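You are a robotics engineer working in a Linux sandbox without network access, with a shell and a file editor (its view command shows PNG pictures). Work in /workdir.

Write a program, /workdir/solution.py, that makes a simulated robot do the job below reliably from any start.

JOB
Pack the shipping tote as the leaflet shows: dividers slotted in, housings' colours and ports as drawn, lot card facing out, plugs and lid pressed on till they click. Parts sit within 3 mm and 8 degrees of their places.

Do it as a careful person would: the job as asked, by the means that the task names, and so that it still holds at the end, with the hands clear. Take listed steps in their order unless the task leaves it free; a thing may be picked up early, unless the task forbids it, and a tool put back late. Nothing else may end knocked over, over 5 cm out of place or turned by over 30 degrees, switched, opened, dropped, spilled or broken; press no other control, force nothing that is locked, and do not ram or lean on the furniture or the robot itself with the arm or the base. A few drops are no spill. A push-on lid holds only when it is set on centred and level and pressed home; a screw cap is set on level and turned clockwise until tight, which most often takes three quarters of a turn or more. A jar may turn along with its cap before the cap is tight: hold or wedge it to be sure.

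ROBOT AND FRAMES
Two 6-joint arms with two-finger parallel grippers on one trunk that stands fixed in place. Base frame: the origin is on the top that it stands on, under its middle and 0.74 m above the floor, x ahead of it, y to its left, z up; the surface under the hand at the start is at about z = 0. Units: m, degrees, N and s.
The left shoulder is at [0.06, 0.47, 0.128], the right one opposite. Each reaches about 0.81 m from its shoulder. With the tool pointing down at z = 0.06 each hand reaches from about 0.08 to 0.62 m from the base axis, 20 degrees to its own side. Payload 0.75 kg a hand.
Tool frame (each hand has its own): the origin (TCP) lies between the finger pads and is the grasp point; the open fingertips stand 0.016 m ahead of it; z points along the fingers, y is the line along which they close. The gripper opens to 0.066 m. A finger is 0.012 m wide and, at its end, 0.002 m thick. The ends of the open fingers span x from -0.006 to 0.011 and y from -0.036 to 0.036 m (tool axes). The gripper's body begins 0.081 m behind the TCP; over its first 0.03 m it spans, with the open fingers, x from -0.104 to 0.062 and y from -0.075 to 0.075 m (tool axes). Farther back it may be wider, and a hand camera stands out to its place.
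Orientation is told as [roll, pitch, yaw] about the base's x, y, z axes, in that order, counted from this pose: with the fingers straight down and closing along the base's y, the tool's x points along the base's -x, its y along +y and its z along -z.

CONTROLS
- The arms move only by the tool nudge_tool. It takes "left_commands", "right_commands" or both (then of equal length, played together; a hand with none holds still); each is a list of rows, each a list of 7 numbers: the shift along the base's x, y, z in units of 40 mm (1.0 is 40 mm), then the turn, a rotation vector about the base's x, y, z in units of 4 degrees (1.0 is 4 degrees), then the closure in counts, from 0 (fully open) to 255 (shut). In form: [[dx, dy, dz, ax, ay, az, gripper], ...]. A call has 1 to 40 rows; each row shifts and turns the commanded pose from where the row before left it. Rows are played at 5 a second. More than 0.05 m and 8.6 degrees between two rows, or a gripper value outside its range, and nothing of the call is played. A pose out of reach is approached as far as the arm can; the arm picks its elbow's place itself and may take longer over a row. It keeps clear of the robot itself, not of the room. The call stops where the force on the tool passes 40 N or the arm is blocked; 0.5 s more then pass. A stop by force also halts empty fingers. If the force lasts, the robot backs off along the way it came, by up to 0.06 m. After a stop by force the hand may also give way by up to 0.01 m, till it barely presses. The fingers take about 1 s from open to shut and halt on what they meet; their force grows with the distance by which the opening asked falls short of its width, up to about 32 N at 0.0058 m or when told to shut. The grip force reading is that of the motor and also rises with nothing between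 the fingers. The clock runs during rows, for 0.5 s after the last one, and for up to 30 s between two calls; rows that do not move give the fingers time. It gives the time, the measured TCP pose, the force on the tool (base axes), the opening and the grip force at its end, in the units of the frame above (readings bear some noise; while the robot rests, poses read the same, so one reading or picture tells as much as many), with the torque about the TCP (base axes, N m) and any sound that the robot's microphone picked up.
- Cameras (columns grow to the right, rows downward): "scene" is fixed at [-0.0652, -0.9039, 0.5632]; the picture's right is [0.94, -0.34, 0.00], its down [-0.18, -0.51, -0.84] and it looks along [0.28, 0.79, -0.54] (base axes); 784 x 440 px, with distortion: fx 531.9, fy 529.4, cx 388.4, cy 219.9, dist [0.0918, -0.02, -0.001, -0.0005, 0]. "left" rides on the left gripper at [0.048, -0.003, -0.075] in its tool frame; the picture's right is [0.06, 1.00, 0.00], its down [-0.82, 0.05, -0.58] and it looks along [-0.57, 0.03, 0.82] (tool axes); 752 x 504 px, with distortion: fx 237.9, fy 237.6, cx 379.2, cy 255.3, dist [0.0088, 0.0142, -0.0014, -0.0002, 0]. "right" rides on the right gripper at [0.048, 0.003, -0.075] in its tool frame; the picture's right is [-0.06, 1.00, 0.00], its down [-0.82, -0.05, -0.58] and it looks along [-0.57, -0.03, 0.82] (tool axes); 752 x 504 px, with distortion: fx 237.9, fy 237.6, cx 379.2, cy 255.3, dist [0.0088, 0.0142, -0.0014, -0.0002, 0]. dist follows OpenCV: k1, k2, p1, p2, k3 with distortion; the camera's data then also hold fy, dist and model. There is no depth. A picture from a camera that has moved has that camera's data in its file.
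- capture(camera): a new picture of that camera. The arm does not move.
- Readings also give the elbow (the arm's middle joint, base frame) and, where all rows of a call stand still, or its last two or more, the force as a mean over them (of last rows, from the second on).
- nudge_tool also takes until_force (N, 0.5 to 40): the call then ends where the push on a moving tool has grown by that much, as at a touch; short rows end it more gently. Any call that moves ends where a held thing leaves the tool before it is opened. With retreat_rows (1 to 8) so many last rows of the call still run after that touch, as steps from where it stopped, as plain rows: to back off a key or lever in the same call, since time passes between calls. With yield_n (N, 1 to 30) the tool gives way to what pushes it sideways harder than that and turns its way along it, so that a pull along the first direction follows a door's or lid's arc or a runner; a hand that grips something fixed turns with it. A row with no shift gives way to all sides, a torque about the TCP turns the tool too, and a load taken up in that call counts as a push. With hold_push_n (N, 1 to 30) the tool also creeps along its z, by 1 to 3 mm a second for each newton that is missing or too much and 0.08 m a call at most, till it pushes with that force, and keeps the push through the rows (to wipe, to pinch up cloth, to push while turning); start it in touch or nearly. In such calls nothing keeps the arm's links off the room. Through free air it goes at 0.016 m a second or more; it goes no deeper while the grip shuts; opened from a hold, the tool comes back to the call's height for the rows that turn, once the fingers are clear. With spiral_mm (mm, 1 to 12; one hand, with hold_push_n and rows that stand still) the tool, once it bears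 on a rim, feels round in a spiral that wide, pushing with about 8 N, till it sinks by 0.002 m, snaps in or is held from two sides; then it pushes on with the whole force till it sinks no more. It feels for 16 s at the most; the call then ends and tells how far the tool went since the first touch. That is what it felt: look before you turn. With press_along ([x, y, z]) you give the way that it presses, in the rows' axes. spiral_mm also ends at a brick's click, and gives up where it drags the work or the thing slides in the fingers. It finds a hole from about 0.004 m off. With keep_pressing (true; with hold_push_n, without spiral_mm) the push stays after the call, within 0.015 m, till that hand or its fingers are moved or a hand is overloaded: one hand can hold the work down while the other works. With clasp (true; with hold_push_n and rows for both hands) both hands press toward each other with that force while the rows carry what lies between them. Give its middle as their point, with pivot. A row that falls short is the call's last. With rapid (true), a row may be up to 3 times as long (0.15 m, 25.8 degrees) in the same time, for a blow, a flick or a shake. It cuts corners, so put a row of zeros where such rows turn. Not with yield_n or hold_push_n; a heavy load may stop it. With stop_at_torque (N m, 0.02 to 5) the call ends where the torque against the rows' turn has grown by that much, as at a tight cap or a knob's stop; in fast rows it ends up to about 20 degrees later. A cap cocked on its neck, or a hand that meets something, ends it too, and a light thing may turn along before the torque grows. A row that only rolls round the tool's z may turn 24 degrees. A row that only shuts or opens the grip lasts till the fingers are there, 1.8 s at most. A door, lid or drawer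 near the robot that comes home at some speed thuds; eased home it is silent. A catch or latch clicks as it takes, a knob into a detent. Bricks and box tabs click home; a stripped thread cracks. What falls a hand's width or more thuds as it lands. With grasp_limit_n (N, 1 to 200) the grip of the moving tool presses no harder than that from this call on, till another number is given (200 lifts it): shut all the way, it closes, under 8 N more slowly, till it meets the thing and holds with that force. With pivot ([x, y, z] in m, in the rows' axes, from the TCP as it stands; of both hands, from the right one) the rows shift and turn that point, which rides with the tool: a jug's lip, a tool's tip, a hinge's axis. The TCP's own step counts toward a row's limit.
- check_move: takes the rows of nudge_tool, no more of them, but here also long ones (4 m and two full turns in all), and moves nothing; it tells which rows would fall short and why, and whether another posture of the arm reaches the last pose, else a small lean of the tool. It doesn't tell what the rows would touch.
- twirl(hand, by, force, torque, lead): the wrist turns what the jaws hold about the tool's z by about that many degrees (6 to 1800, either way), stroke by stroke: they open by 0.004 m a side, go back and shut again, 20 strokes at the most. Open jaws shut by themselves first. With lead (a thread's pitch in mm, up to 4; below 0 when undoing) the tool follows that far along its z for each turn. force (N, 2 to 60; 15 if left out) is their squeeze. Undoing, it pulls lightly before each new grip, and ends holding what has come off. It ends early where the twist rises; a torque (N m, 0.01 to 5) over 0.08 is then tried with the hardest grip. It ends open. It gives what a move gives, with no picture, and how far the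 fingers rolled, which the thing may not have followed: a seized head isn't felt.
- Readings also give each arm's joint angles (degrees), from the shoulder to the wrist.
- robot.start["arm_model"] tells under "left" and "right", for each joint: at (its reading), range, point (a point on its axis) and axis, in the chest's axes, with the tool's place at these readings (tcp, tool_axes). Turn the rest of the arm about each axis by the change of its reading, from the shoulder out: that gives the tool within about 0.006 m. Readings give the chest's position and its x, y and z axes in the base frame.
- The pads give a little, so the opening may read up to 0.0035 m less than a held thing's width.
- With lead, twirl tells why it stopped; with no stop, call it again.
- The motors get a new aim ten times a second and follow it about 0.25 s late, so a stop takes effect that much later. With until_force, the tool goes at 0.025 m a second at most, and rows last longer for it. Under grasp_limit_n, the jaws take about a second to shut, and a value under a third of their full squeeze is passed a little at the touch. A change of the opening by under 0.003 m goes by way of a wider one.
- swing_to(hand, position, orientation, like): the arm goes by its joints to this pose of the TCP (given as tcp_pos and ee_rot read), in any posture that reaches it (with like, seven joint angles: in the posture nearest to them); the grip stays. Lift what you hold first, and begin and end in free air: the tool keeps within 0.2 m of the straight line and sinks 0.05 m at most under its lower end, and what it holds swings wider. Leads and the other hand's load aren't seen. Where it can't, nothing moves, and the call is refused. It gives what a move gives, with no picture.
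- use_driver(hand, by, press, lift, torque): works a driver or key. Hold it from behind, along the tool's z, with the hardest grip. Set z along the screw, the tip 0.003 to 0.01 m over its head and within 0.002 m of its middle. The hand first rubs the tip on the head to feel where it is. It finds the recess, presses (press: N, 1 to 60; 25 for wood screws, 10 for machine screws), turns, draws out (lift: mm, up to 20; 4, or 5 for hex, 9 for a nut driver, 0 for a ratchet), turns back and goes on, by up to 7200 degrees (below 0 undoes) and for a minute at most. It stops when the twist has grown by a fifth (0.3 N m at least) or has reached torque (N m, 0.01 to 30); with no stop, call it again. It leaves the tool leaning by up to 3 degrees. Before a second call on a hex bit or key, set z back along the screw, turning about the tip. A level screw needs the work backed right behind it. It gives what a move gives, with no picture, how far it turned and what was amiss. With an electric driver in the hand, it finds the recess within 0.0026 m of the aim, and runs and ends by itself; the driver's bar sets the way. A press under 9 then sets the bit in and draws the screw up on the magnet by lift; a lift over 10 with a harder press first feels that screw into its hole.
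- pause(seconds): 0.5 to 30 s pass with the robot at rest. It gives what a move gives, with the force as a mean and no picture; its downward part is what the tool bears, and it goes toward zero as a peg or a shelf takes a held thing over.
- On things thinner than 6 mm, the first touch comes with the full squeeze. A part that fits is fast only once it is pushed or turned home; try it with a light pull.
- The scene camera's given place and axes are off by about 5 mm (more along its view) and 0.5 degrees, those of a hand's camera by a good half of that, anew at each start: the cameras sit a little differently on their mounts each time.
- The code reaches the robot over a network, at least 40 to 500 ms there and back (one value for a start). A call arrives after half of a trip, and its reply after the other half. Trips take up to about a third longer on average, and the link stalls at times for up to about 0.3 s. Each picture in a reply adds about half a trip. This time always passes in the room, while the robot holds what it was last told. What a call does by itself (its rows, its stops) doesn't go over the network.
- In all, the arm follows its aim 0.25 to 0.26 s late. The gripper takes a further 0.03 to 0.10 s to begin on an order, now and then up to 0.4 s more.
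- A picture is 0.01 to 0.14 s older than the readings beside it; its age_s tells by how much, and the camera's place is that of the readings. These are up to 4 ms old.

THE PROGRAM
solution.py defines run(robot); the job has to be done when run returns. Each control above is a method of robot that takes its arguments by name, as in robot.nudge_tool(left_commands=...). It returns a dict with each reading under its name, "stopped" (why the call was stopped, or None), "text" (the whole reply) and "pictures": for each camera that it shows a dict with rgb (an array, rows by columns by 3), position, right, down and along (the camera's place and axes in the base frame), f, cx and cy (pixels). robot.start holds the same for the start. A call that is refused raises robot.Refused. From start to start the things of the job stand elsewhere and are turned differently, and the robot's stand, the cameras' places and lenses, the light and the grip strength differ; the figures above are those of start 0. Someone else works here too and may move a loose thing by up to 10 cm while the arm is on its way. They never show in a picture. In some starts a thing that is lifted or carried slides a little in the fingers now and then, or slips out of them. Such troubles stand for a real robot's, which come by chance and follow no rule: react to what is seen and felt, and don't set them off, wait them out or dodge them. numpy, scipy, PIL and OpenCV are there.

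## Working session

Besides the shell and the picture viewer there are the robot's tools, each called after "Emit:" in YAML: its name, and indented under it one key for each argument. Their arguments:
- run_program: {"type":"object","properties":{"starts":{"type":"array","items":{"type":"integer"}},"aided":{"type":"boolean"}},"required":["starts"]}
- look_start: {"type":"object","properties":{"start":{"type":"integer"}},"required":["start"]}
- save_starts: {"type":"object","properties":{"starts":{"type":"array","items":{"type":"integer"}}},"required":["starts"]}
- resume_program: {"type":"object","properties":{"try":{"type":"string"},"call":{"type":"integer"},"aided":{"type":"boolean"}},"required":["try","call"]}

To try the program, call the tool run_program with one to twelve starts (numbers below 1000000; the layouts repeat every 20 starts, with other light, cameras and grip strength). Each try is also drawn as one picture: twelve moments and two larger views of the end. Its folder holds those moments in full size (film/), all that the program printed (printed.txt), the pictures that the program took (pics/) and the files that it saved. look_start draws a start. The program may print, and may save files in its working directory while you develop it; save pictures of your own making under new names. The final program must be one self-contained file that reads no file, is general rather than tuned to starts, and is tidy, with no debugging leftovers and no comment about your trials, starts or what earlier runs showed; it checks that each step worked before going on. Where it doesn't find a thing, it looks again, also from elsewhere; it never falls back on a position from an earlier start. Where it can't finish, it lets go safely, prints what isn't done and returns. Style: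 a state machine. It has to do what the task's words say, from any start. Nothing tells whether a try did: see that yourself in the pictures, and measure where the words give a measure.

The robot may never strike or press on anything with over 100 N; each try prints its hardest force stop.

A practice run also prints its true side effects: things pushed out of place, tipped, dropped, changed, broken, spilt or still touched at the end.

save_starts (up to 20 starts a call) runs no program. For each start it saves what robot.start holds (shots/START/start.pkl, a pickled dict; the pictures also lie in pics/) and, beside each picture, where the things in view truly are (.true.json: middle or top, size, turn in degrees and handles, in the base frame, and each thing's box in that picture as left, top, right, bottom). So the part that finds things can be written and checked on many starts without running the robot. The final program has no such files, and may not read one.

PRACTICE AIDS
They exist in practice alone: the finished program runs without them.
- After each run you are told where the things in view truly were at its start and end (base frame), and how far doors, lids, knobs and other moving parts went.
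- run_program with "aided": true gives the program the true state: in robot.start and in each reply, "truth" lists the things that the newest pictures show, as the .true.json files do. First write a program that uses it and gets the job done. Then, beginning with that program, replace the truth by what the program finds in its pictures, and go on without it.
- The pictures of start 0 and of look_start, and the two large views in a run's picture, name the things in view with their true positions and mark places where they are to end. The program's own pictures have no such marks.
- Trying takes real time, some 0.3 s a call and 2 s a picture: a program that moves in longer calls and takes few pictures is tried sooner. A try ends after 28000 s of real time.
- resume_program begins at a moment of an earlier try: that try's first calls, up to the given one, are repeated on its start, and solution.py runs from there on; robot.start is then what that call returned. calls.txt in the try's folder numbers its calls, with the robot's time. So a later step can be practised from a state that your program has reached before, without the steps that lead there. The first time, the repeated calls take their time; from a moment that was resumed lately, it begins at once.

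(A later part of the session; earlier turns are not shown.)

```bash
cd /workdir && git add -A >/dev/null && git commit -qm base; python3 - <<'E'
from ed import *
# ---- shapes
sub('20','''        speed = np.maximum(length(way[:, :2]), 1e-9)
        nearest = -(points * way)[:, :2].sum(-1) / speed ** 2
        gap = length((points + nearest[:, None] * way)[:, :2])''','''        speed = np.maximum(length(way[..., :2]), 1e-9)
        nearest = -(points * way)[..., :2].sum(-1) / speed ** 2
        gap = length((points + nearest[..., None] * way)[..., :2])''',
'''    depth: float


@dataclass
class Mark''','''    depth: float
    cost: float = 0.0


@dataclass
class Mark''',
'''    may lie on the table, upright first.
''','''    may lie on the table, upright first. It is righted by quarter turns about its `axle`.
''','''    mark: Mark = None
''','''    mark: Mark = None
    axle: tuple = None
''','''    grips = [Grip(shift(z=11 * MM), 28 * MM, -3 * MM),
             Grip(standing(0, 0, 90 * DEG, 11 * MM), 60 * MM, 2 * MM)]
''','''    grips = [Grip(standing(0, 0, 90 * DEG, 11 * MM), 60 * MM, 2 * MM, 2)]
    for x in (0, -18, 18):
        at = shift(x * MM, 0, 11 * MM)
        grips += [Grip(at, 28 * MM, -3 * MM, 4 * bool(x)),
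                  Grip(at @ turn_x(90 * DEG), 22 * MM, -5 * MM, 4 * bool(x))]
''','turn_y(90 * DEG)), mark)','turn_y(90 * DEG)), mark, axle=(1, 0, 0))',
'Drum(6.1, (8.5, 21))','Drum(6.75, (8.5, 21))','circle(0, 21, 6.5, lighter=1, **outline)','circle(0, 21, 6.75, **outline)',
'12.2 * MM, 4 * MM)], 12,\n                 (np.eye(4), turn_y(94 * DEG), turn_y(np.pi)))','13.5 * MM, 4 * MM)], 12,\n                 (np.eye(4), turn_y(93 * DEG), turn_y(np.pi)), axle=(0, 1, 0))',
'[Grip(shift(z=20 * MM), 18 * MM, 5 * MM)], 2)','[Grip(shift(z=20 * MM), 18 * MM, 5 * MM)], 2, axle=(1, 0, 0))',
'''holder_edges[holder_edges["at"][:, 1] < -0.07],''','''holder_edges[top_rim],''',
'''    holder_edges = holder.edges(YELLOW)
''','''    holder_edges = holder.edges(YELLOW)
    top_rim = (holder_edges["at"][:, 1] < -0.07) & (holder_edges["at"][:, 2] > 0.0195)
''')
# ---- vision
sub('30','''    count: int = 0

    def good(self, share=0.55, count=12):
        return self.share >= share and self.count >= count
''','''    count: int = 0
    weakest: float = 0.0

    def good(self, share=0.55, count=12):
        return self.share >= share and self.count >= count and self.weakest >= 0.7 * share
''','''    """A shape found in a picture, with the share and number of edge points that agree."""''',
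'''    """A shape found in a picture, with the share and number of edge points that agree.

    Weakest is that share among the points that place it along its worst axis.
    """''',
'''    def locate(self, pixels, height):
        """Where the rays through pixels come down to a height."""
        flat''','''    def rays(self, pixels):
        flat''','''        rays = np.c_[flat, np.ones(len(flat))] @ self.pose[:3, :3].T
''','''        return unit(np.c_[flat, np.ones(len(flat))]) @ self.pose[:3, :3].T

    def locate(self, pixels, height):
        """Where the rays through pixels come down to a height."""
        rays = self.rays(pixels)
''','''        return Fit(pose, np.linalg.inv(information), agree.mean(), int(agree.sum()))''',
'''        says = unit(pull) ** 2
        weakest = ((agree @ says + 5) / (says.sum(0) + 5)).min()
        return Fit(pose, np.linalg.inv(information), agree.mean(), int(agree.sum()), weakest)''')
sub('40','''    def tote_doubt''','''    def tote_touched(self):
        self.covariance[:6, :6] += spread((3, 3, 0), (0, 0, 1.5))

    def tote_doubt''')
# ---- arm
sub('50','''self.clicks += "click" in reply.get("text", "").lower()''','''self.clicks += any(sound in reply.get("text", "") for sound in ("click", "snap"))''',
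'slack = np.where(abs(q - last) > 1e-6, np.sign(q - last), slack)','slack = np.clip(slack + (q - last) / (0.04 * DEG), -1, 1)',
'''            if reply["stopped"]:
                self.aim = self.q - self.SAG
                return reply["stopped"]
''','''            if reply["stopped"]:
                self.aim = self.q - self.SAG
            if self.lost_load:
                raise Trouble(f"the {self.held.shape.name} slipped out of the fingers")
            if reply["stopped"]:
                return reply["stopped"]
''','''    def posture(self, pose):''','''    @property
    def lost_load(self):
        return self.held is not None and self.opening < 0.45 * self.held.width

    def posture(self, pose):''','self.held = self.held_doubt = None','self.held = None',
'''    def press(self''','''    def dipped(self, q, depth):
        """The posture that is so much lower by the shoulder joint alone."""
        return q - np.eye(6)[1] * depth / jacobian(self.shoulder, q)[2, 1]

    def dip(self, depth):
        """Goes down a little by one joint, so that the others' friction has no say."""
        self.follow([self.dipped(self.q, depth)], 0.02)

    def press(self''','''def camera_pose''','''@dataclass(eq=False)
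class Load(Thing):
    """A part in the hand: its pose in tool axes, that pose's covariance and the opening."""
    doubt: np.ndarray = None
    width: float = 0.0


def camera_pose''')
# ---- recognition
sub('60','''def wood_in''','''def sightlines(view, pixels, colour, solids):
    """Rays through and round a patch: their ways, how far each is free, and its vote."""
    inside = np.zeros(view.free.shape, np.uint8)
    inside[pixels[:, 1], pixels[:, 0]] = 1
    band = int(np.sqrt(len(pixels)))
    around = cv2.dilate(inside, np.ones((band, band), np.uint8)) & view.free
    chosen = np.argwhere(inside | around & (view.classes & colour == 0))
    chosen = np.random.default_rng(0).permutation(chosen)[:700]
    ways = view.rays(chosen[:, ::-1])
    free = -view.eye[2] / np.minimum(ways[:, 2], -1e-3)
    for pose, solid in solids:
        enter, leave = solid.crossing(apply(inverse(pose), view.eye), ways @ pose[:3, :3], 0)
        free = np.where((0 < enter) & (enter < leave), np.minimum(free, enter), free)
    on = inside[tuple(chosen.T)] > 0
    return view.eye, ways, np.where(on, 1.0, free), (2.0 * on - 1) / on.sum()


def likeness(shape, poses, bundles, solids):
    """How well, up to 1, each pose meets the sightlines' votes and keeps out of solids."""
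    rotations, origins = poses[:, :3, :3], poses[:, None, :3, 3]
    score = 0.0
    for eye, ways, free, votes in bundles:
        crossings = [solid.crossing((eye - origins) @ rotations, ways @ rotations, 0)
                     for solid in shape.solids]
        score += np.any([(enter < leave) & (enter < free) for enter, leave in crossings], 0) @ votes
    points = shape.body.skeleton() @ rotations.transpose(0, 2, 1) + origins
    depth = np.min([points[..., 2]] + [solid.distance(apply(inverse(pose), points))
                                       for pose, solid in solids], axis=(0, 2))
    return score / len(bundles) + 20 * np.minimum(depth + MM, 0)


def posed(shape, sightings, solids):
    """The thing, lying anyhow, that makes these patches in these views; None if none does."""
    ways = [(view.eye, view.rays(pixels.mean(0))[0]) for view, pixels in sightings]
    across = [(eye, np.eye(3) - np.outer(way, way)) for eye, way in ways]
    middle = np.linalg.solve(sum(a for _, a in across), sum(a @ eye for eye, a in across))
    bundles = [sightlines(view, pixels, shape.colour, solids) for view, pixels in sightings]
    size = length(shape.body.half)
    solids = [(pose, solid) for pose, solid in solids
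              if solid.distance(apply(inverse(pose), middle)) < size + 0.02]
    random, centred = np.random.default_rng(0), shift(*-shape.body.middle)
    poses = motion(np.c_[middle + random.normal(size=(1200, 3)) * size / 12,
                         Rotation.random(1200, random).as_rotvec()])
    scores = np.concatenate([likeness(shape, some @ centred, bundles, solids)
                             for some in np.split(poses, 6)])
    poses = poses[np.argsort(-scores)[:10]]
    for scale in np.geomspace(1, 0.04, 24):
        steps = random.normal(size=(10, 24, 6)) * scale * np.r_[[size / 8] * 3, 0.5, 0.25, 0.25]
        steps[:, 0] = 0
        tried = poses[:, None] @ motion(steps.reshape(-1, 6)).reshape(10, 24, 4, 4)
        scores = likeness(shape, tried.reshape(-1, 4, 4) @ centred, bundles, solids).reshape(10, 24)
        poses = tried[np.arange(10), scores.argmax(1)]
    if scores.max() < 0.6:
        return None
    thing = Thing(shape, poses[scores.max(1).argmax()] @ centred)
    if shape.mark is None:
        return thing
    options = [faced(view, thing) for view, _ in sightings]
    return max(options, key=lambda option: sum(
        (view.contrast(shape.mark, option.pose) or 0.1) for view, _ in sightings) - option.unsure)


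def wood_in''')
# ---- scene
cut('70','    def look(','    def screens','''    def look(self, arm):
        view = self.capture(arm)
        for hull in finger_hulls(arm.opening + 4 * MM * bool(arm.held)):
            view.cover(apply(arm.tool, hull))
        return view

''')
sub('70','''    def find_tote''','''    def follow_tote(self, arm, view):
        """Tracks the tote, allowing for ever larger moves; tells if it was found."""
        return any(self.track_tote(arm, view, *allowance)
                   for allowance in ((0.1, 0.05, 0.7), (6, 3, 0.75), (40, 12, 0.85)))

    def find_tote''','''    def remember''','''    def stray_patch(self, view, shape, spot, radius):
        """The largest patch of a shape's colour near a spot that no known thing explains."""
        view.cover(self.leaflet.corners)
        for thing in self.loose + [thing.within(self.tote) for thing in self.packed]:
            if thing.shape.colour & shape.colour:
                view.cover(thing.corners, 2)
        patches = [pixels for pixels in view.blobs(shape.colour, 40, opened=3, closed=3)
                   if length(view.locate(pixels.mean(0), 0.025)[0, :2] - spot[:2]) < radius]
        return max(patches, key=len, default=None)

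    def remember''')
# ---- planner
cut('80','@dataclass\nclass Leg','class Planner','''@dataclass
class Leg:
    """One pick and place: the arm, the tool's pose on the part, and the part's two poses."""
    arm: Arm
    shape: Shape
    grip: Grip
    grasp: np.ndarray
    cost: float
    source: np.ndarray
    target: np.ndarray = None
    final: bool = True


def grasps(shape, pace):
    """The ways to hold a shape, as a grip and the tool's pose in the shape's frame."""
    spins = [0] if shape.twins > 1 else [0, np.pi]
    for grip, spin, tilt in product(shape.grips, spins, np.arange(-180, 180, pace) * DEG):
        yield grip, (grip.frame @ turn_z(spin) @ turn_y(tilt) @ DOWNWARD
                     @ shift(*grip.depth * UP - FINGERTIP))


def cheapest(legs):
    return min(filter(None, legs), key=lambda leg: leg.cost, default=None)


''')
cut('80','    def effort',None,'''    def effort(self, arm, pose, width, near):
        """How awkward a tool pose and the way down to it are; infinite if impossible."""
        wrist = pose[:3, 3] - HAND * pose[:3, 2] - arm.shoulder
        if pose[2, 2] > -np.cos(62 * DEG) or length(wrist) > UPPER_ARM + FOREARM + 0.02:
            return np.inf
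        body, fingers = apply(pose, HAND_POINTS), apply(pose, finger_points(width))
        if body[:, 2].min() < 6 * MM or fingers[:, 2].min() < -MM:
            return np.inf
        low, high = arm.posture(pose), arm.posture(raised(pose, HOVER + 0.01))
        if not (arm.allows(low) and arm.allows(high) and abs(low[5]) < 166 * DEG):
            return np.inf
        body_room = min(clearance(np.vstack([body, body + HOVER * UP]), near), body[:, 2].min())
        finger_room = clearance(fingers, near)
        if body_room < 6 * MM or finger_room < -1.5 * MM:
            return np.inf
        lean = np.arccos(np.clip(-pose[2, 2], -1, 1))
        return ((lean / (25 * DEG)) ** 2 + (max(55 * DEG - high[2], 0) / (20 * DEG)) ** 2
                + 0.3 * (low[5] / np.pi) ** 2 + max(1 - body_room / 0.025, 0) * 3
                + max(1 - finger_room / 0.005, 0) * 2)

    def picks(self, part, pace=15):
        """Legs, as yet without a target, for all ways to take a part; the easiest first."""
        near = nearby(self.scene.obstacles(but=part), part.middle, 0.22)
        legs = [cheapest(Leg(arm, part.shape, grip, grasp,
                             grip.cost + self.effort(arm, pose @ grasp, grip.width, near), pose)
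                         for pose in part.shape.alike(part.pose))
                for arm, (grip, grasp) in product(self.scene.arms, grasps(part.shape, pace))]
        return sorted((leg for leg in legs if leg.cost < np.inf), key=lambda leg: leg.cost)

    def onto(self, part, picks, target, bound=np.inf):
        """The easiest of these picks that can end at a pose; None if none is under the bound."""
        near, best = nearby(self.scene.obstacles(but=part), target[:3, 3], 0.22), None
        for leg, pose in product(picks, part.shape.alike(target)):
            if leg.cost < bound:
                cost = leg.cost + self.effort(leg.arm, pose @ leg.grasp, leg.grip.width, near)
                if cost < bound:
                    best, bound = replace(leg, cost=cost, target=pose), cost
        return best

    def free_places(self, part):
        """Places on the table with room for a part, those that both arms reach best first."""
        grid = np.array(list(product(np.arange(0.05, 0.55, 0.01), np.arange(-0.5, 0.5, 0.01),
                                     [0.012])))
        room = np.min([solid.distance(apply(inverse(pose), grid))
                       for pose, solid in self.scene.obstacles(but=part)], axis=0)
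        room -= length(part.shape.body.half[:2])
        stretch = np.max([length((grid - arm.shoulder)[:, :2]) for arm in self.scene.arms], 0)
        wanted = 0.035 if part.upright else 0.14
        cost = np.where(room > 0.016, stretch + 3 * np.maximum(wanted - room, 0), np.inf)
        while cost.min() < np.inf:
            best = grid[np.argmin(cost)]
            yield standing(*best[:2])
            cost[length(grid - best) < 0.05] = np.inf

    @staticmethod
    def lays(shape, place, quarters):
        """A shape's poses on a place, so many quarter turns from upright."""
        turns = [motion(np.r_[0, 0, 0, shape.axle] * quarters * sense * np.pi / 2)
                 for sense in (1, -1)[:1 + (quarters == 1)]]
        yaws = np.arange(0, 359 / (1 if quarters else shape.twins), 30) * DEG
        return [shape.resting(place @ turn_z(yaw), turn) for turn in turns for yaw in yaws]

    def relay(self, part, picks, target):
        """A leg that stands a part on the table, where it is best picked for its place."""
        finishes, best = self.picks(Thing(part.shape, target)), None
        for place in islice(self.free_places(part), 8):
            for halfway in self.lays(part.shape, place, 0):
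                bound = best.cost if best else np.inf
                first = self.onto(part, picks, halfway, bound)
                second = first and self.onto(part, finishes, halfway, bound - first.cost)
                if first:
                    cost = first.cost + (second.cost if second else DEAD_END)
                    best = cheapest([best, replace(first, cost=cost, final=False)])
        return best

    def roll(self, part, picks):
        """A leg that lays a fallen part a quarter nearer to upright, or where that can be done."""
        quarters = max(round(np.arccos(np.clip(part.pose[2, 2], -1, 1)) / (np.pi / 2)), 1)
        for level, place in product(range(1, quarters + 1), islice(self.free_places(part), 6)):
            legs = [self.onto(part, picks, pose) for pose in self.lays(part.shape, place, level)]
            for leg in sorted(filter(None, legs), key=lambda leg: leg.cost):
                near = nearby(self.scene.obstacles(but=part), place[:3, 3], 0.22)
                later = self.picks(Thing(part.shape, leg.target), 5, near)
                if any(self.onto(part, later, pose)
                       for pose in self.lays(part.shape, place, level - 1)):
                    return replace(leg, final=False)
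        return None

    def plan(self, part, picks, target):
        """The next leg of a part's way to its place; None if there is none."""
        direct = self.onto(part, picks, target)
        if direct and direct.cost < AWKWARD or part.shape.axle is None:
            return direct
        relay = self.relay(part, picks, target)
        if relay and not (direct and part.upright and direct.cost < relay.cost + 3):
            return relay
        return direct or self.roll(part, picks)
''')
sub('80','HOVER = 0.055\n','HOVER = 0.055\nAWKWARD, DEAD_END = 8.0, 30.0\n',
'''    def picks(self, part, pace=15):''','''    def picks(self, part, pace=15, near=None):''',
'''        near = nearby(self.scene.obstacles(but=part), part.middle, 0.22)
        legs''','''        if near is None:
            near = nearby(self.scene.obstacles(but=part), part.middle, 0.22)
        legs''','''    def park(self, arm):
''','''    def withdraw(self, arm):
        """Lifts a hand that is down among the things."""
        if self.room(arm, [arm.q], self.scene.obstacles())[0] < 8 * MM:
            arm.move(raised(arm.tool, HOVER), 0.08)

    def park(self, arm):
''')
# ---- surveyor
cut('85','    def find_tote','    def calibrate_arms','''    def find_tote(self):
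        spots = [(0.28, 0.05), (0.35, 0.04), (0.2, 0.05), (0.28, -0.06), (0.28, 0.16)]
        known = self.scene.tote is not None
        for spot in [self.scene.tote[:2, 3]] + spots if known else spots:
            for arm, view in self.views_of(spot, (85, 75, 65, 55), distance=0.36):
                if known and self.scene.follow_tote(arm, view) or self.scene.find_tote(arm, view):
                    return
        raise Trouble("the tote is not in sight")

''')
cut('85','    def search',None,'''    def examine(self, shape, spot, radius):
        """Seeks a part that lies anyhow near a spot, from three sides; tells if it is there."""
        sightings = []
        distance = 0.2 + shape.body.half[0] / 2
        for turn, elevation in ((0, 85), (50, 62), (-50, 62), (0, 55), (0, 72), (90, 70), (-90, 70)):
            angles = (elevation,), turn * DEG, distance + 0.05 * (not sightings)
            for arm, view in islice(self.views_of(spot, *angles), int(len(sightings) < 3)):
                self.scene.track_tote(arm, view)
                pixels = self.scene.stray_patch(view, shape, spot, radius)
                if pixels is not None:
                    sightings.append((view, pixels))
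                    spot, radius = view.locate(pixels.mean(0), 0.025)[0], 0.06
        thing = posed(shape, sightings, self.scene.obstacles()) if len(sightings) > 1 else None
        if thing is not None:
            self.scene.remember(thing)
        return thing is not None

    def examine_tote(self, shape):
        return self.examine(shape, self.scene.tote[:3, 3], 0.15)

    def search(self, shape):
        """Follows up leads and goes over the table, from ever new angles, till it finds a part."""
        for angles in ({"distance": 0.26 + shape.body.half[0] / 2},
                       {"elevations": (55, 65, 45), "distance": 0.24},
                       {"elevations": (65, 75, 55), "turn": 40 * DEG, "distance": 0.28}):
            self._visit(shape, lambda spot: self.look_at(spot, **angles))
            if not any(thing.shape is shape for thing in self.scene.loose):
                self._visit(shape, lambda spot: self.examine(shape, spot, 0.06))
                self._visit(shape, lambda spot: self.look_at(spot, **angles), self.SPOTS)
        return bool(self.known(shape)) or self.examine_tote(shape)

    def _visit(self, shape, look, more=()):
        seen = []
        while not self.known(shape):
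            spots = [np.array(spot[:2]) for spot in self._leads(shape) + list(more)
                     if all(length(old - spot[:2]) > 0.04 for old in seen)]
            if not spots:
                return
            seen.append(spots[0])
            look(spots[0])
''')
sub('85','''        for arm in sorted(self.scene.arms, key=lambda arm: length(arm.shoulder[:2] - spot[:2])):
''','''        for arm in sorted(self.scene.arms, key=lambda arm: length(arm.shoulder[:2] - spot[:2])):
''','self.scene.notice_wood(view)\n','self.scene.notice_wood(view)\n')
sub('70','''                self.forget(thing)
        for group''','''                self.forget(thing)
            elif thing.unsure and thing.upright:
                self.remember(faced(view, thing))
        for group''')
sub('80','''        route = self.route(arm, goal)
        if route:''','''        if arm.held is None:
            arm.asked_opening = WIDEST
        route = self.route(arm, goal)
        if route:''')
# ---- handler
sub('88','shift(0, -0.0802, 0.002), 0.018, 4)','shift(0, -0.0802, 0.008), 0.012, 4)')
cut('88','    def measure(self',None,'''    def measure(self, arm, view, part, mm):
        """Fits a loose part anew; tells if it is still there, and turned as it was."""
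        settled = part.corners[:, 2].min() < 3 * MM and abs(part.pose[2, :3]).max() > 0.995
        lean = 0.3 if settled else 3
        doubt = (on_table(part.pose, mm, mm, 0.5 if settled or part.upright else 1.5, lean)
                 + self.scene.calibration.doubt(arm.name, arm.q, part.pose))
        screens = [solid for solid in self.scene.obstacles(but=part)
                   if nearby([solid], part.middle, 0.1)]
        fit = best_match(view, part, doubt, screens)
        contrast = part.shape.mark and view.contrast(part.shape.mark, fit.pose)
        if fit.good() and (contrast is None or contrast > 0.08):
            part.pose = fit.pose
            return True
        self.scene.forget(part)
        self.scene.notice(view)
        self.scene.leads.append(([part.shape], part.middle))
        return False

    def measure_held(self, arm, viewer, view):
        """Fits a held part, which may have slid in the fingers; tells if it fits."""
        held, into = arm.held.within(arm.tool), adjoint(inverse(arm.held.pose) @ shift(*FINGERTIP))
        doubt = arm.held.doubt + into @ spread(0.15, 0.2) @ into.T
        if viewer is not arm:
            doubt = doubt + spread(0.6, 0.3)
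        slid = doubt + into @ spread((4, 0.3, 4), (0.5, 10, 0.5)) @ into.T
        screens = self.scene.tote_solids() + self.scene.screens(viewer, loads=False)
        fit = match(view, held, doubt, screens, search=False)
        if not fit.good(0.9):
            other = best_match(view, held, slid, screens)
            fit = other if other.share + other.weakest > fit.share + fit.weakest + 0.25 else fit
        if fit.good():
            arm.held.pose, arm.held.doubt = inverse(arm.tool) @ fit.pose, fit.covariance
        return fit.good()

    def measure_packed(self, view, thing, mm=1.0, degrees=1.5):
        """Fits a part in the tote anew; tells if it fits."""
        screens = [] if thing.shape is LID else self.scene.tote_solids(but=thing)
        screens += [solid for arm in self.scene.arms if arm.held
                    for solid in arm.held.within(arm.tool).solids]
        fit = best_match(view, thing.within(self.scene.tote), spread(mm, degrees), screens)
        if fit.good():
            thing.pose = inverse(self.scene.tote) @ fit.pose
        return fit.good()

    def opening(self, part, goal, grip):
        """As wide as there is room for, up to 8 mm on either side of the part."""
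        near = nearby(self.scene.obstacles(but=part), part.middle, 0.15)
        room = clearance(apply(goal, finger_points(grip.width)), near)
        return min(grip.width + 2 * np.clip(room, 3 * MM, 8 * MM), WIDEST)

    def take(self, arm, part, grip):
        """Shuts the fingers on a part; tells if they hold it."""
        in_hand = squared(inverse(arm.tool) @ part.pose, grip)
        opened = arm.asked_opening
        arm.grip(0)
        if not max(grip.width - 0.004, grip.width / 4) < arm.opening < grip.width + 0.002:
            arm.grip(opened)
            return False
        into = adjoint(inverse(in_hand) @ shift(*FINGERTIP))
        doubt = into @ spread((1 + part.shape.body.half[0] * 10, 0.5, 0.7), (1, 1.5, 1)) @ into.T
        arm.held = Load(part.shape, in_hand, doubt=doubt, width=arm.opening)
        return True

    def pick(self, part, leg):
        """Looks at a part twice on the way down, grips and lifts it; tells if it has it."""
        arm = leg.arm
        part.pose = leg.source
        if not self.planner.travel(arm, raised(part.pose @ leg.grasp, HOVER)):
            raise Trouble(f"there is no way to the {part.shape.name}")
        if not self.measure(arm, self.scene.look(arm), part, 3):
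            return False
        if length(difference(part.pose, leg.source)[:3]) > 0.012:
            return False
        arm.asked_opening = self.opening(part, part.pose @ leg.grasp, leg.grip)
        arm.move(raised(part.pose @ leg.grasp, 0.024))
        if not self.measure(arm, self.scene.look(arm), part, 1):
            return False
        goal = part.pose @ leg.grasp
        arm.settle(raised(goal, 0.02), across=1.2 * MM, height=6 * MM, tries=3)
        arm.move(goal, 0.04)
        arm.settle(goal, across=1.5 * MM, height=MM, tries=3)
        if not self.take(arm, part, leg.grip):
            return False
        self.scene.forget(part)
        arm.move(raised(arm.tool, HOVER), 0.08)
        return True

    def observe(self, arm, target):
        """Brings the other hand to where it sees a held part from the side; tells if it could."""
        viewer, subject = self.scene.other(arm), raised(target, 0.04)[:3, 3]
        azimuths = bearing(viewer, subject) + np.array([0, 20, -20, 40, -40, 60, -60]) * DEG
        poses = [viewpoint(subject, azimuth, elevation * DEG, distance)
                 for elevation, distance in ((35, 0.25), (35, 0.3), (25, 0.35))
                 for azimuth in azimuths if abs(np.sin(azimuth - heading(target))) > 0.5]
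        return self.planner.view_from(viewer, poses, alone=False, room=0.03)

    def carrier(self, place):
        """The packed housing that a plug's place is in."""
        return next(thing for thing in self.scene.packed
                    if thing.shape in ROWS and thing.distance(place.pose[:3, 3]) < 0)

    def sight(self, arm, viewers, place):
        """Measures the tote and the held part in the same pictures."""
        seen = []
        for viewer in viewers:
            view = self.scene.look(viewer)
            hidden = viewer is arm and place.shape is LID and len(viewers) > 1
            seen.append((not hidden and self.scene.follow_tote(viewer, view),
                         self.measure_held(arm, viewer, view)))
            if place.shape is PLUG:
                self.measure_packed(view, self.carrier(place), (0.7, 0.7, 0.2), (0.3, 0.3, 1))
        tote_seen, part_seen = np.any(seen, axis=0)
        if not part_seen:
            arm.grip(0)
        if not tote_seen and (len(viewers) > 1 or place.shape is not LID):
            raise Trouble("the tote is not where it was")

    def goal(self, leg, place):
        """The tool's pose when the held part is seated."""
        seat = place.pose
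        if place.shape is PLUG:
            seat = shift(*apply(self.carrier(place).pose, (PORT_X, 0, 0.022))[:2], seat[2, 3])
        target = nearest_alike(place.shape, self.scene.tote @ seat, leg.target)
        if length(difference(target, leg.target)[:3]) > 0.02:
            raise Trouble("the tote has moved")
        return target @ inverse(leg.arm.held.pose)

    def insert(self, leg, place):
        """Lines the held part up over its place, seats it and lets go."""
        arm = leg.arm
        if not self.planner.travel(arm, raised(self.goal(leg, place), HOVER + 0.01)):
            raise Trouble("there is no way to the tote")
        viewers = [arm]
        if place.shape.colour & (WHITE | BLUE) and self.observe(arm, leg.target):
            viewers.insert(0, self.scene.other(arm))
        self.sight(arm, viewers, place)
        for attempt in range(4):
            arm.move(raised(self.goal(leg, place), place.entry + 0.007), 0.06)
            self.sight(arm, viewers, place)
            self.scene.calibration.tote_touched()
            if self.seat(arm, self.goal(leg, place), place, feel=attempt > 0):
                self.release(arm, 0.006)
                return
        raise Trouble(f"the {place.shape.name} does not go in")

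    def seat(self, arm, goal, place, feel):
        """Dips the part into its place, feeling round if asked to; tells if it is home."""
        foot, clicks = arm.held.pose[:3, 3], arm.clicks

        def height():
            return -arm.miss(goal, foot)[2]

        def entered():
            return height() < place.entry - 2.5 * MM or arm.clicks > clicks

        over = arm.dipped(arm.posture(raised(goal, place.entry)), -2.5 * MM)
        arm.settle(self.scene.calibration.tool(arm.name, over), foot, twist=0.5 * DEG)
        for _ in range(3):
            if not entered():
                arm.dip(min(height() - place.entry + 4 * MM, 6 * MM))
        if not entered() and not feel:
            return False
        if not entered():
            arm.press(place.push, spiral_mm=3)
        if entered():
            arm.press(place.push if arm.clicks == clicks else 3)
        home = arm.clicks > clicks if place.clicks else height() < 2.5 * MM
        arm.ease(3 if home and place.clicks else place.push)
        return home

    def release(self, arm, wider):
        arm.held = None
        arm.grip(min(arm.opening + wider, WIDEST))
        arm.move(raised(arm.tool, HOVER), 0.08)

    def set_down(self, leg):
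        """Stands the held part on the table, if its place there is still free."""
        arm = leg.arm
        if not self.planner.travel(arm, raised(leg.target @ inverse(arm.held.pose), HOVER)):
            raise Trouble("there is no way to a free place")
        self.measure_held(arm, arm, self.scene.look(arm))
        goal, foot = leg.target @ inverse(arm.held.pose), arm.held.pose[:3, 3]
        arm.move(raised(goal, 0.005), 0.06)
        for _ in range(4):
            height = -arm.miss(goal, foot)[2]
            if height > 0.7 * MM:
                arm.dip(height)
        self.scene.remember(arm.held.within(arm.tool))
        self.release(arm, 0.016)
''')
sub('60','''def faced(''','''def best_match(view, thing, covariance, screens):
    """The fit from the supposed pose or, if that is poor, a better one by the outline."""
    fit = match(view, thing, covariance, screens, search=False)
    if fit.good(0.85):
        return fit
    return max(fit, match(view, thing, covariance, screens), key=lambda f: f.share + f.weakest)


def faced(''')
E
cat > src/90_packer.py <<'E'


# ------------------------------------------------------------------- packing

class State(Enum):
    PREPARE = auto()
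    CHOOSE = auto()
    PICK = auto()
    CARRY = auto()
    INSERT = auto()
    SET_DOWN = auto()
    CHECK = auto()
    RECOVER = auto()
    LEAVE = auto()
    DONE = auto()


class Packer:
    """The state machine. Each state is a method that returns the next state."""
    PATIENCE = 14

    def __init__(self, robot):
        self.scene = Scene(robot)
        self.planner = Planner(self.scene)
        self.surveyor = Surveyor(self.scene, self.planner)
        self.handler = Handler(self.scene, self.planner)
        self.prepared = False
        self.filled = {}
        self.part = self.place = self.leg = self.trouble = None
        self.attempts = 0

    def run(self):
        state = State.PREPARE
        while state is not State.DONE:
            try:
                state = getattr(self, state.name.lower())()
            except Trouble as trouble:
                print(f"{state.name.lower()}: {trouble}")
                self.attempts += 1
                if state is State.LEAVE:
                    break
                state = State.RECOVER if self.attempts < self.PATIENCE else State.LEAVE
        missing = [place.shape.name for step in STEPS for place in step if place not in self.filled]
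        print("Not done: " + ", ".join(missing) if missing else "The tote is packed.")

    def prepare(self):
        self.surveyor.place_cameras()
        self.surveyor.find_leaflet()
        self.surveyor.find_tote()
        self.surveyor.calibrate_arms()
        self.surveyor.survey()
        self.prepared = True
        return State.CHOOSE

    def choose(self):
        """Takes the easiest part and place of the first step that is not done."""
        steps = [[place for place in step if place not in self.filled] for step in STEPS]
        places = next((step for step in steps if step), None)
        if places is None or self.attempts >= self.PATIENCE:
            return State.LEAVE
        shape = places[0].shape
        if not self.surveyor.search(shape):
            print(f"No {shape.name} is to be found.")
            return State.LEAVE
        options = []
        for part in self.surveyor.known(shape):
            picks = self.planner.picks(part, 15 if part.upright else 5)
            in_tote = Thing(TOTE, self.scene.tote).distance(part.middle) < 0.02
            for place in places:
                leg = self.planner.onto(part, picks, self.scene.tote @ place.pose)
                options.append(((not in_tote, leg.cost if leg else np.inf), part, picks, place))
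        for _, self.part, picks, self.place in sorted(options, key=lambda option: option[0]):
            self.leg = self.planner.plan(self.part, picks, self.scene.tote @ self.place.pose)
            if self.leg:
                return State.PICK
        print(f"No {shape.name} can be brought to its place.")
        return State.LEAVE

    def pick(self):
        self.attempts += 1
        if self.handler.pick(self.part, self.leg):
            return State.INSERT if self.leg.final else State.SET_DOWN
        self.planner.withdraw(self.leg.arm)
        return State.CHOOSE

    def carry(self):
        """Plans anew for a part that is in the hand."""
        arm = self.leg.arm
        hold = replace(self.leg, grasp=inverse(arm.held.pose), cost=0.0, final=True)
        self.leg = self.planner.plan(self.part, [hold], self.scene.tote @ self.place.pose) or self.leg
        return State.INSERT if self.leg.final else State.SET_DOWN

    def insert(self):
        self.handler.insert(self.leg, self.place)
        return State.CHECK

    def set_down(self):
        self.handler.set_down(self.leg)
        return State.CHOOSE

    def sits(self, place, thing):
        """Whether a part is seen in its place, from where the hand is or from elsewhere."""
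        arm, spot = self.leg.arm, apply(self.scene.tote, place.pose[:3, 3])
        arm.grip(WIDEST)
        views = chain([(arm, self.scene.look(arm))], self.surveyor.views_of(spot, distance=0.22),
                      self.surveyor.views_of(spot, (40, 30), distance=0.3))
        for viewer, view in views:
            thing.pose = place.pose
            if self.scene.follow_tote(viewer, view) and self.handler.measure_packed(view, thing):
                off = difference(thing.pose, place.pose)
                if length(off[:3]) < 2.8 * MM and length(off[3:]) < 6 * DEG:
                    return True
        return False

    def check(self):
        thing = Thing(self.place.shape, self.place.pose)
        self.scene.packed.append(thing)
        if self.sits(self.place, thing):
            self.filled[self.place], self.attempts = thing, 0
        else:
            self.scene.packed.remove(thing)
            self.surveyor.examine_tote(thing.shape)
        return State.CHOOSE

    def recover(self):
        """Frees the hands and finds out what they hold and where things are now."""
        dropped = [arm.held.within(arm.tool) for arm in self.scene.arms if arm.lost_load]
        for arm in self.scene.arms:
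            if arm.lost_load:
                arm.held = None
            self.planner.withdraw(arm)
        if not self.prepared:
            return State.PREPARE
        self.scene.calibration.tote_touched()
        self.surveyor.find_tote()
        for thing in dropped:
            before = len(self.scene.loose)
            self.surveyor.look_at(thing.middle, distance=0.27)
            if len(self.scene.loose) <= before:
                self.surveyor.examine_tote(thing.shape)
        return State.CARRY if any(arm.held for arm in self.scene.arms) else State.CHOOSE

    def leave(self):
        """Lets go of whatever is held and takes both hands clear."""
        for arm in self.scene.arms:
            self.planner.withdraw(arm)
            self.planner.park(arm)
        return State.DONE


def run(robot):
    Packer(robot).run()
E
python3 - <<'E'
import sys; sys.path.insert(0,'/workdir')
from ed import *
sub('10','import islice','import chain, islice')
sub('/workdir/dev/x4.py',"hook(Packer,'check',_fl('CHECK'))","hook(Handler,'measure_packed',_fl('packed'));hook(Packer,'sits',lambda s,r,pl,t:log('CHECK',r,difference(t.pose,pl.pose)*U));hook(Handler,'seat',lambda s,r,*a,**k:log('  SEAT',r,k))\nhook(Surveyor,'examine',lambda s,r,sh,spot,*a:log('EXAMINE',spot*1e3,r and desc(s.scene.loose[-1])))\nhook(Scene,'remember',lambda s,r,t:G['p'].prepared and log('   remember',desc(t),'unsure'*t.unsure))",
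"def main(robot):","_bm=best_match\ndef best_match(v,t,*a):\n    r=_bm(v,t,*a);G['fit']=(r,t.pose);return r\nimport builtins as _b\ndef print(*a,**k):\n    if k: _b.print(*a,**k)\n    else:\n        log('PRINT',*a)\n        if not a[0].split()[0].endswith(':') and type(G['r']).__name__!='Replay': _b.print(a[0][:70])\ndef main(robot):")
E
python3 build.py dev/wrap.py dev/x4.py; cd dev; python3 -c "
from rp import *
import time
m=load()
for run,n in (('012_start0',66),('013_start6',50),('013_start7',50)):
    t=time.time();o=io.StringIO();p=replay(m,run,n,o);print(time.time()-t,o.getvalue()[-500 if n>60 else -90:])
    for st in m.STEPS:
        t=time.time()
        for pl in st:
            try: r=p.choose()
            except End: print('search',pl.shape.name);p.filled[pl]=None;continue
            print(o.getvalue().split('\n')[-2][15:].replace('cost ','').replace('  ',' '),end=' | ')
            if r is not m.State.PICK: break
            p.scene.forget(p.part);th=m.Thing(p.place.shape,p.place.pose);p.filled[p.place]=th;p.scene.packed.append(th)
        print('%.1fs'%(time.time()-t))
"
```

```text
DIVERGED at 60 nudge_tool capture
7.188490867614746 ,10 y-39) plug(424,-123,11 y120) shor(169,335,20 y94) shor(204,338,20 y94) long(238,339,21 y94) lid(476,438,8 y71) wood(310,-380,7 y180) wood(178,335,7 y4) leaf(548,-1,134 y-2 FALLEN)
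 50 CHOOSE t=87 long(238,339,21 y94) [0. 0.] left cost 0.0 lean 0 
 52    measure left 0.98 64 [ 1.8  0.9  0.1  0.6 -1.1 -0.1] 
 54    measure left 0.95 125 [ 0.3 -0.1  0.1 -0.5  0.1 -0. ] 
 57 PRINT pick: the left arm fell short
 58 PRINT recover: the left arm fell short
 59 PRINT recover: the left arm fell short

5 long(239,338,21 y-85) [0. 0.] left 0.0 lean 0  | 0.0s
5 shor(169,335,20 y94) [-38.  0.] left 0.0 lean 0  | 5 shor(204,338,20 y94) [38. 0.] left 0.0 lean 0  | 0.1s
5 purp(366,-170,7 y-44) [76. 33.] right 1.4 lean 0  | 5 purp(402,82,10 y151) [ 0. 33.] left 1.5 lean 0  | 5 purp(187,-396,11 y-156) [-76. 33.] right 2.4 lean 15 RELAY | 1.0s
5 oran(244,-196,10 y-160) [ 0. -33.] right 1.3 lean 0  | 5 oran(389,-15,10 y-39) [ 76. -33.] right 1.8 lean 0  | 5 oran(222,-502,10 y99) [-76. -33.] right 5.1 lean 15  | 0.6s
5 plug(406,-343,12 y116) [63. 33.] right 0.0 lean 0  | 5 plug(95,-150,11 y91) [ 63. -33.] right 0.0 lean 0  | 5 plug(300,-277,11 y87) [-13. -33.] right 0.1 lean 0  | 5 plug(424,-450,12 y110) [-13. 33.] right 0.5 lean 0  | 5 plug(92,-104,11 y87) [-89. -33.] left 1.5 lean 0  | 5 plug(424,-123,11 y120) [-89. 33.] right 2.9 lean 15  | 6.2s
DIVERGED at 61 nudge_tool capture
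search lot card
0.0s
5 lid(476,438,8 y71) [0. 0.] left 0.1 lean 0  | 0.0s
5.796263694763184 48,-71,134 y0 FALLEN)
 50 CHOOSE t=77 long(221,310,20 y103) [0. 0.] left cost 0.0 lean 0 

 long(221,310,20 y-76) [0. 0.] left 0.0 lean 0  | 0.0s
 shor(154,295,21 y103) [-38.  0.] left 0.0 lean 0  |  shor(188,303,21 y103) [38. 0.] left 0.0 lean 0  | 0.1s
 purp(263,-253,10 y-12) [76. 33.] right 1.4 lean 0  |  purp(323,-183,9 y47) [ 0. 33.] right 1.6 lean 0  |  purp(418,-12,10 y46) [-76. 33.] left 5.5 lean 15  | 0.5s
 oran(77,-181,10 y-139) [ 0. -33.] right 1.3 lean 0  |  oran(238,-321,10 y-82) [ 76. -33.] right 1.3 lean 0  |  oran(99,-95,9 y59) [-76. -33.] left 4.0 lean 0  | 0.9s
 plug(263,-143,11 y176) [ 63. -33.] right 0.0 lean 0  |  plug(149,-139,11 y109) [63. 33.] right 0.0 lean 0  |  plug(319,-354,11 y94) [-13. -33.] right 0.2 lean 0  |  plug(284,-544,11 y113) [-13. 33.] right 0.6 lean 0  |  plug(421,-190,12 y115) [-89. -33.] right 2.4 lean 15  |  plug(515,-320,12 y26) [-89. 33.] right 4.0 lean 30  | 5.1s
search lot card
0.0s
 lid(493,368,8 y119) [0. 0.] left 0.0 lean 0  | 0.0s
6.124858140945435 ) lid(510,438,7 y55) wood(364,-380,7 y180) wood(290,358,7 y11) leaf(577,19,134 y4 FALLEN)

search long divider
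0.0s
 shor(280,357,21 y101) [38. 0.] left 0.1 lean 0  |  shor(313,364,21 y101) [-38.  0.] left 0.1 lean 0  | 0.2s
 purp(113,-191,10 y70) [-76. 33.] right 1.3 lean 0  |  purp(319,-85,10 y97) [ 0. 33.] right 2.8 lean 0  |  purp(325,-224,9 y66) [76. 33.] right 6.0 lean 30  | 0.8s
 oran(210,-220,10 y81) [-76. -33.] right 1.3 lean 0  |  oran(528,-277,10 y96) [ 0. -33.] right 3.3 lean 15  |  oran(422,-123,9 y154) [ 76. -33.] right 7.4 lean 30  | 0.6s
 plug(384,-298,11 y118) [-89. 33.] right 0.0 lean 0  |  plug(466,-291,12 y112) [-89. -33.] right 0.0 lean 0  |  plug(200,-126,12 y122) [-13. 33.] right 0.8 lean 0  |  plug(345,-528,11 y71) [-13. -33.] right 1.0 lean 15  |  plug(464,-380,12 y174) [63. 33.] right 3.5 lean 30  |  plug(189,-391,12 y78) [ 63. -33.] right 3.9 lean 30  | 4.4s
search lot card
0.0s
 lid(510,438,7 y55) [0. 0.] left 2.0 lean 0  | 0.0sbash: git: command not found
```

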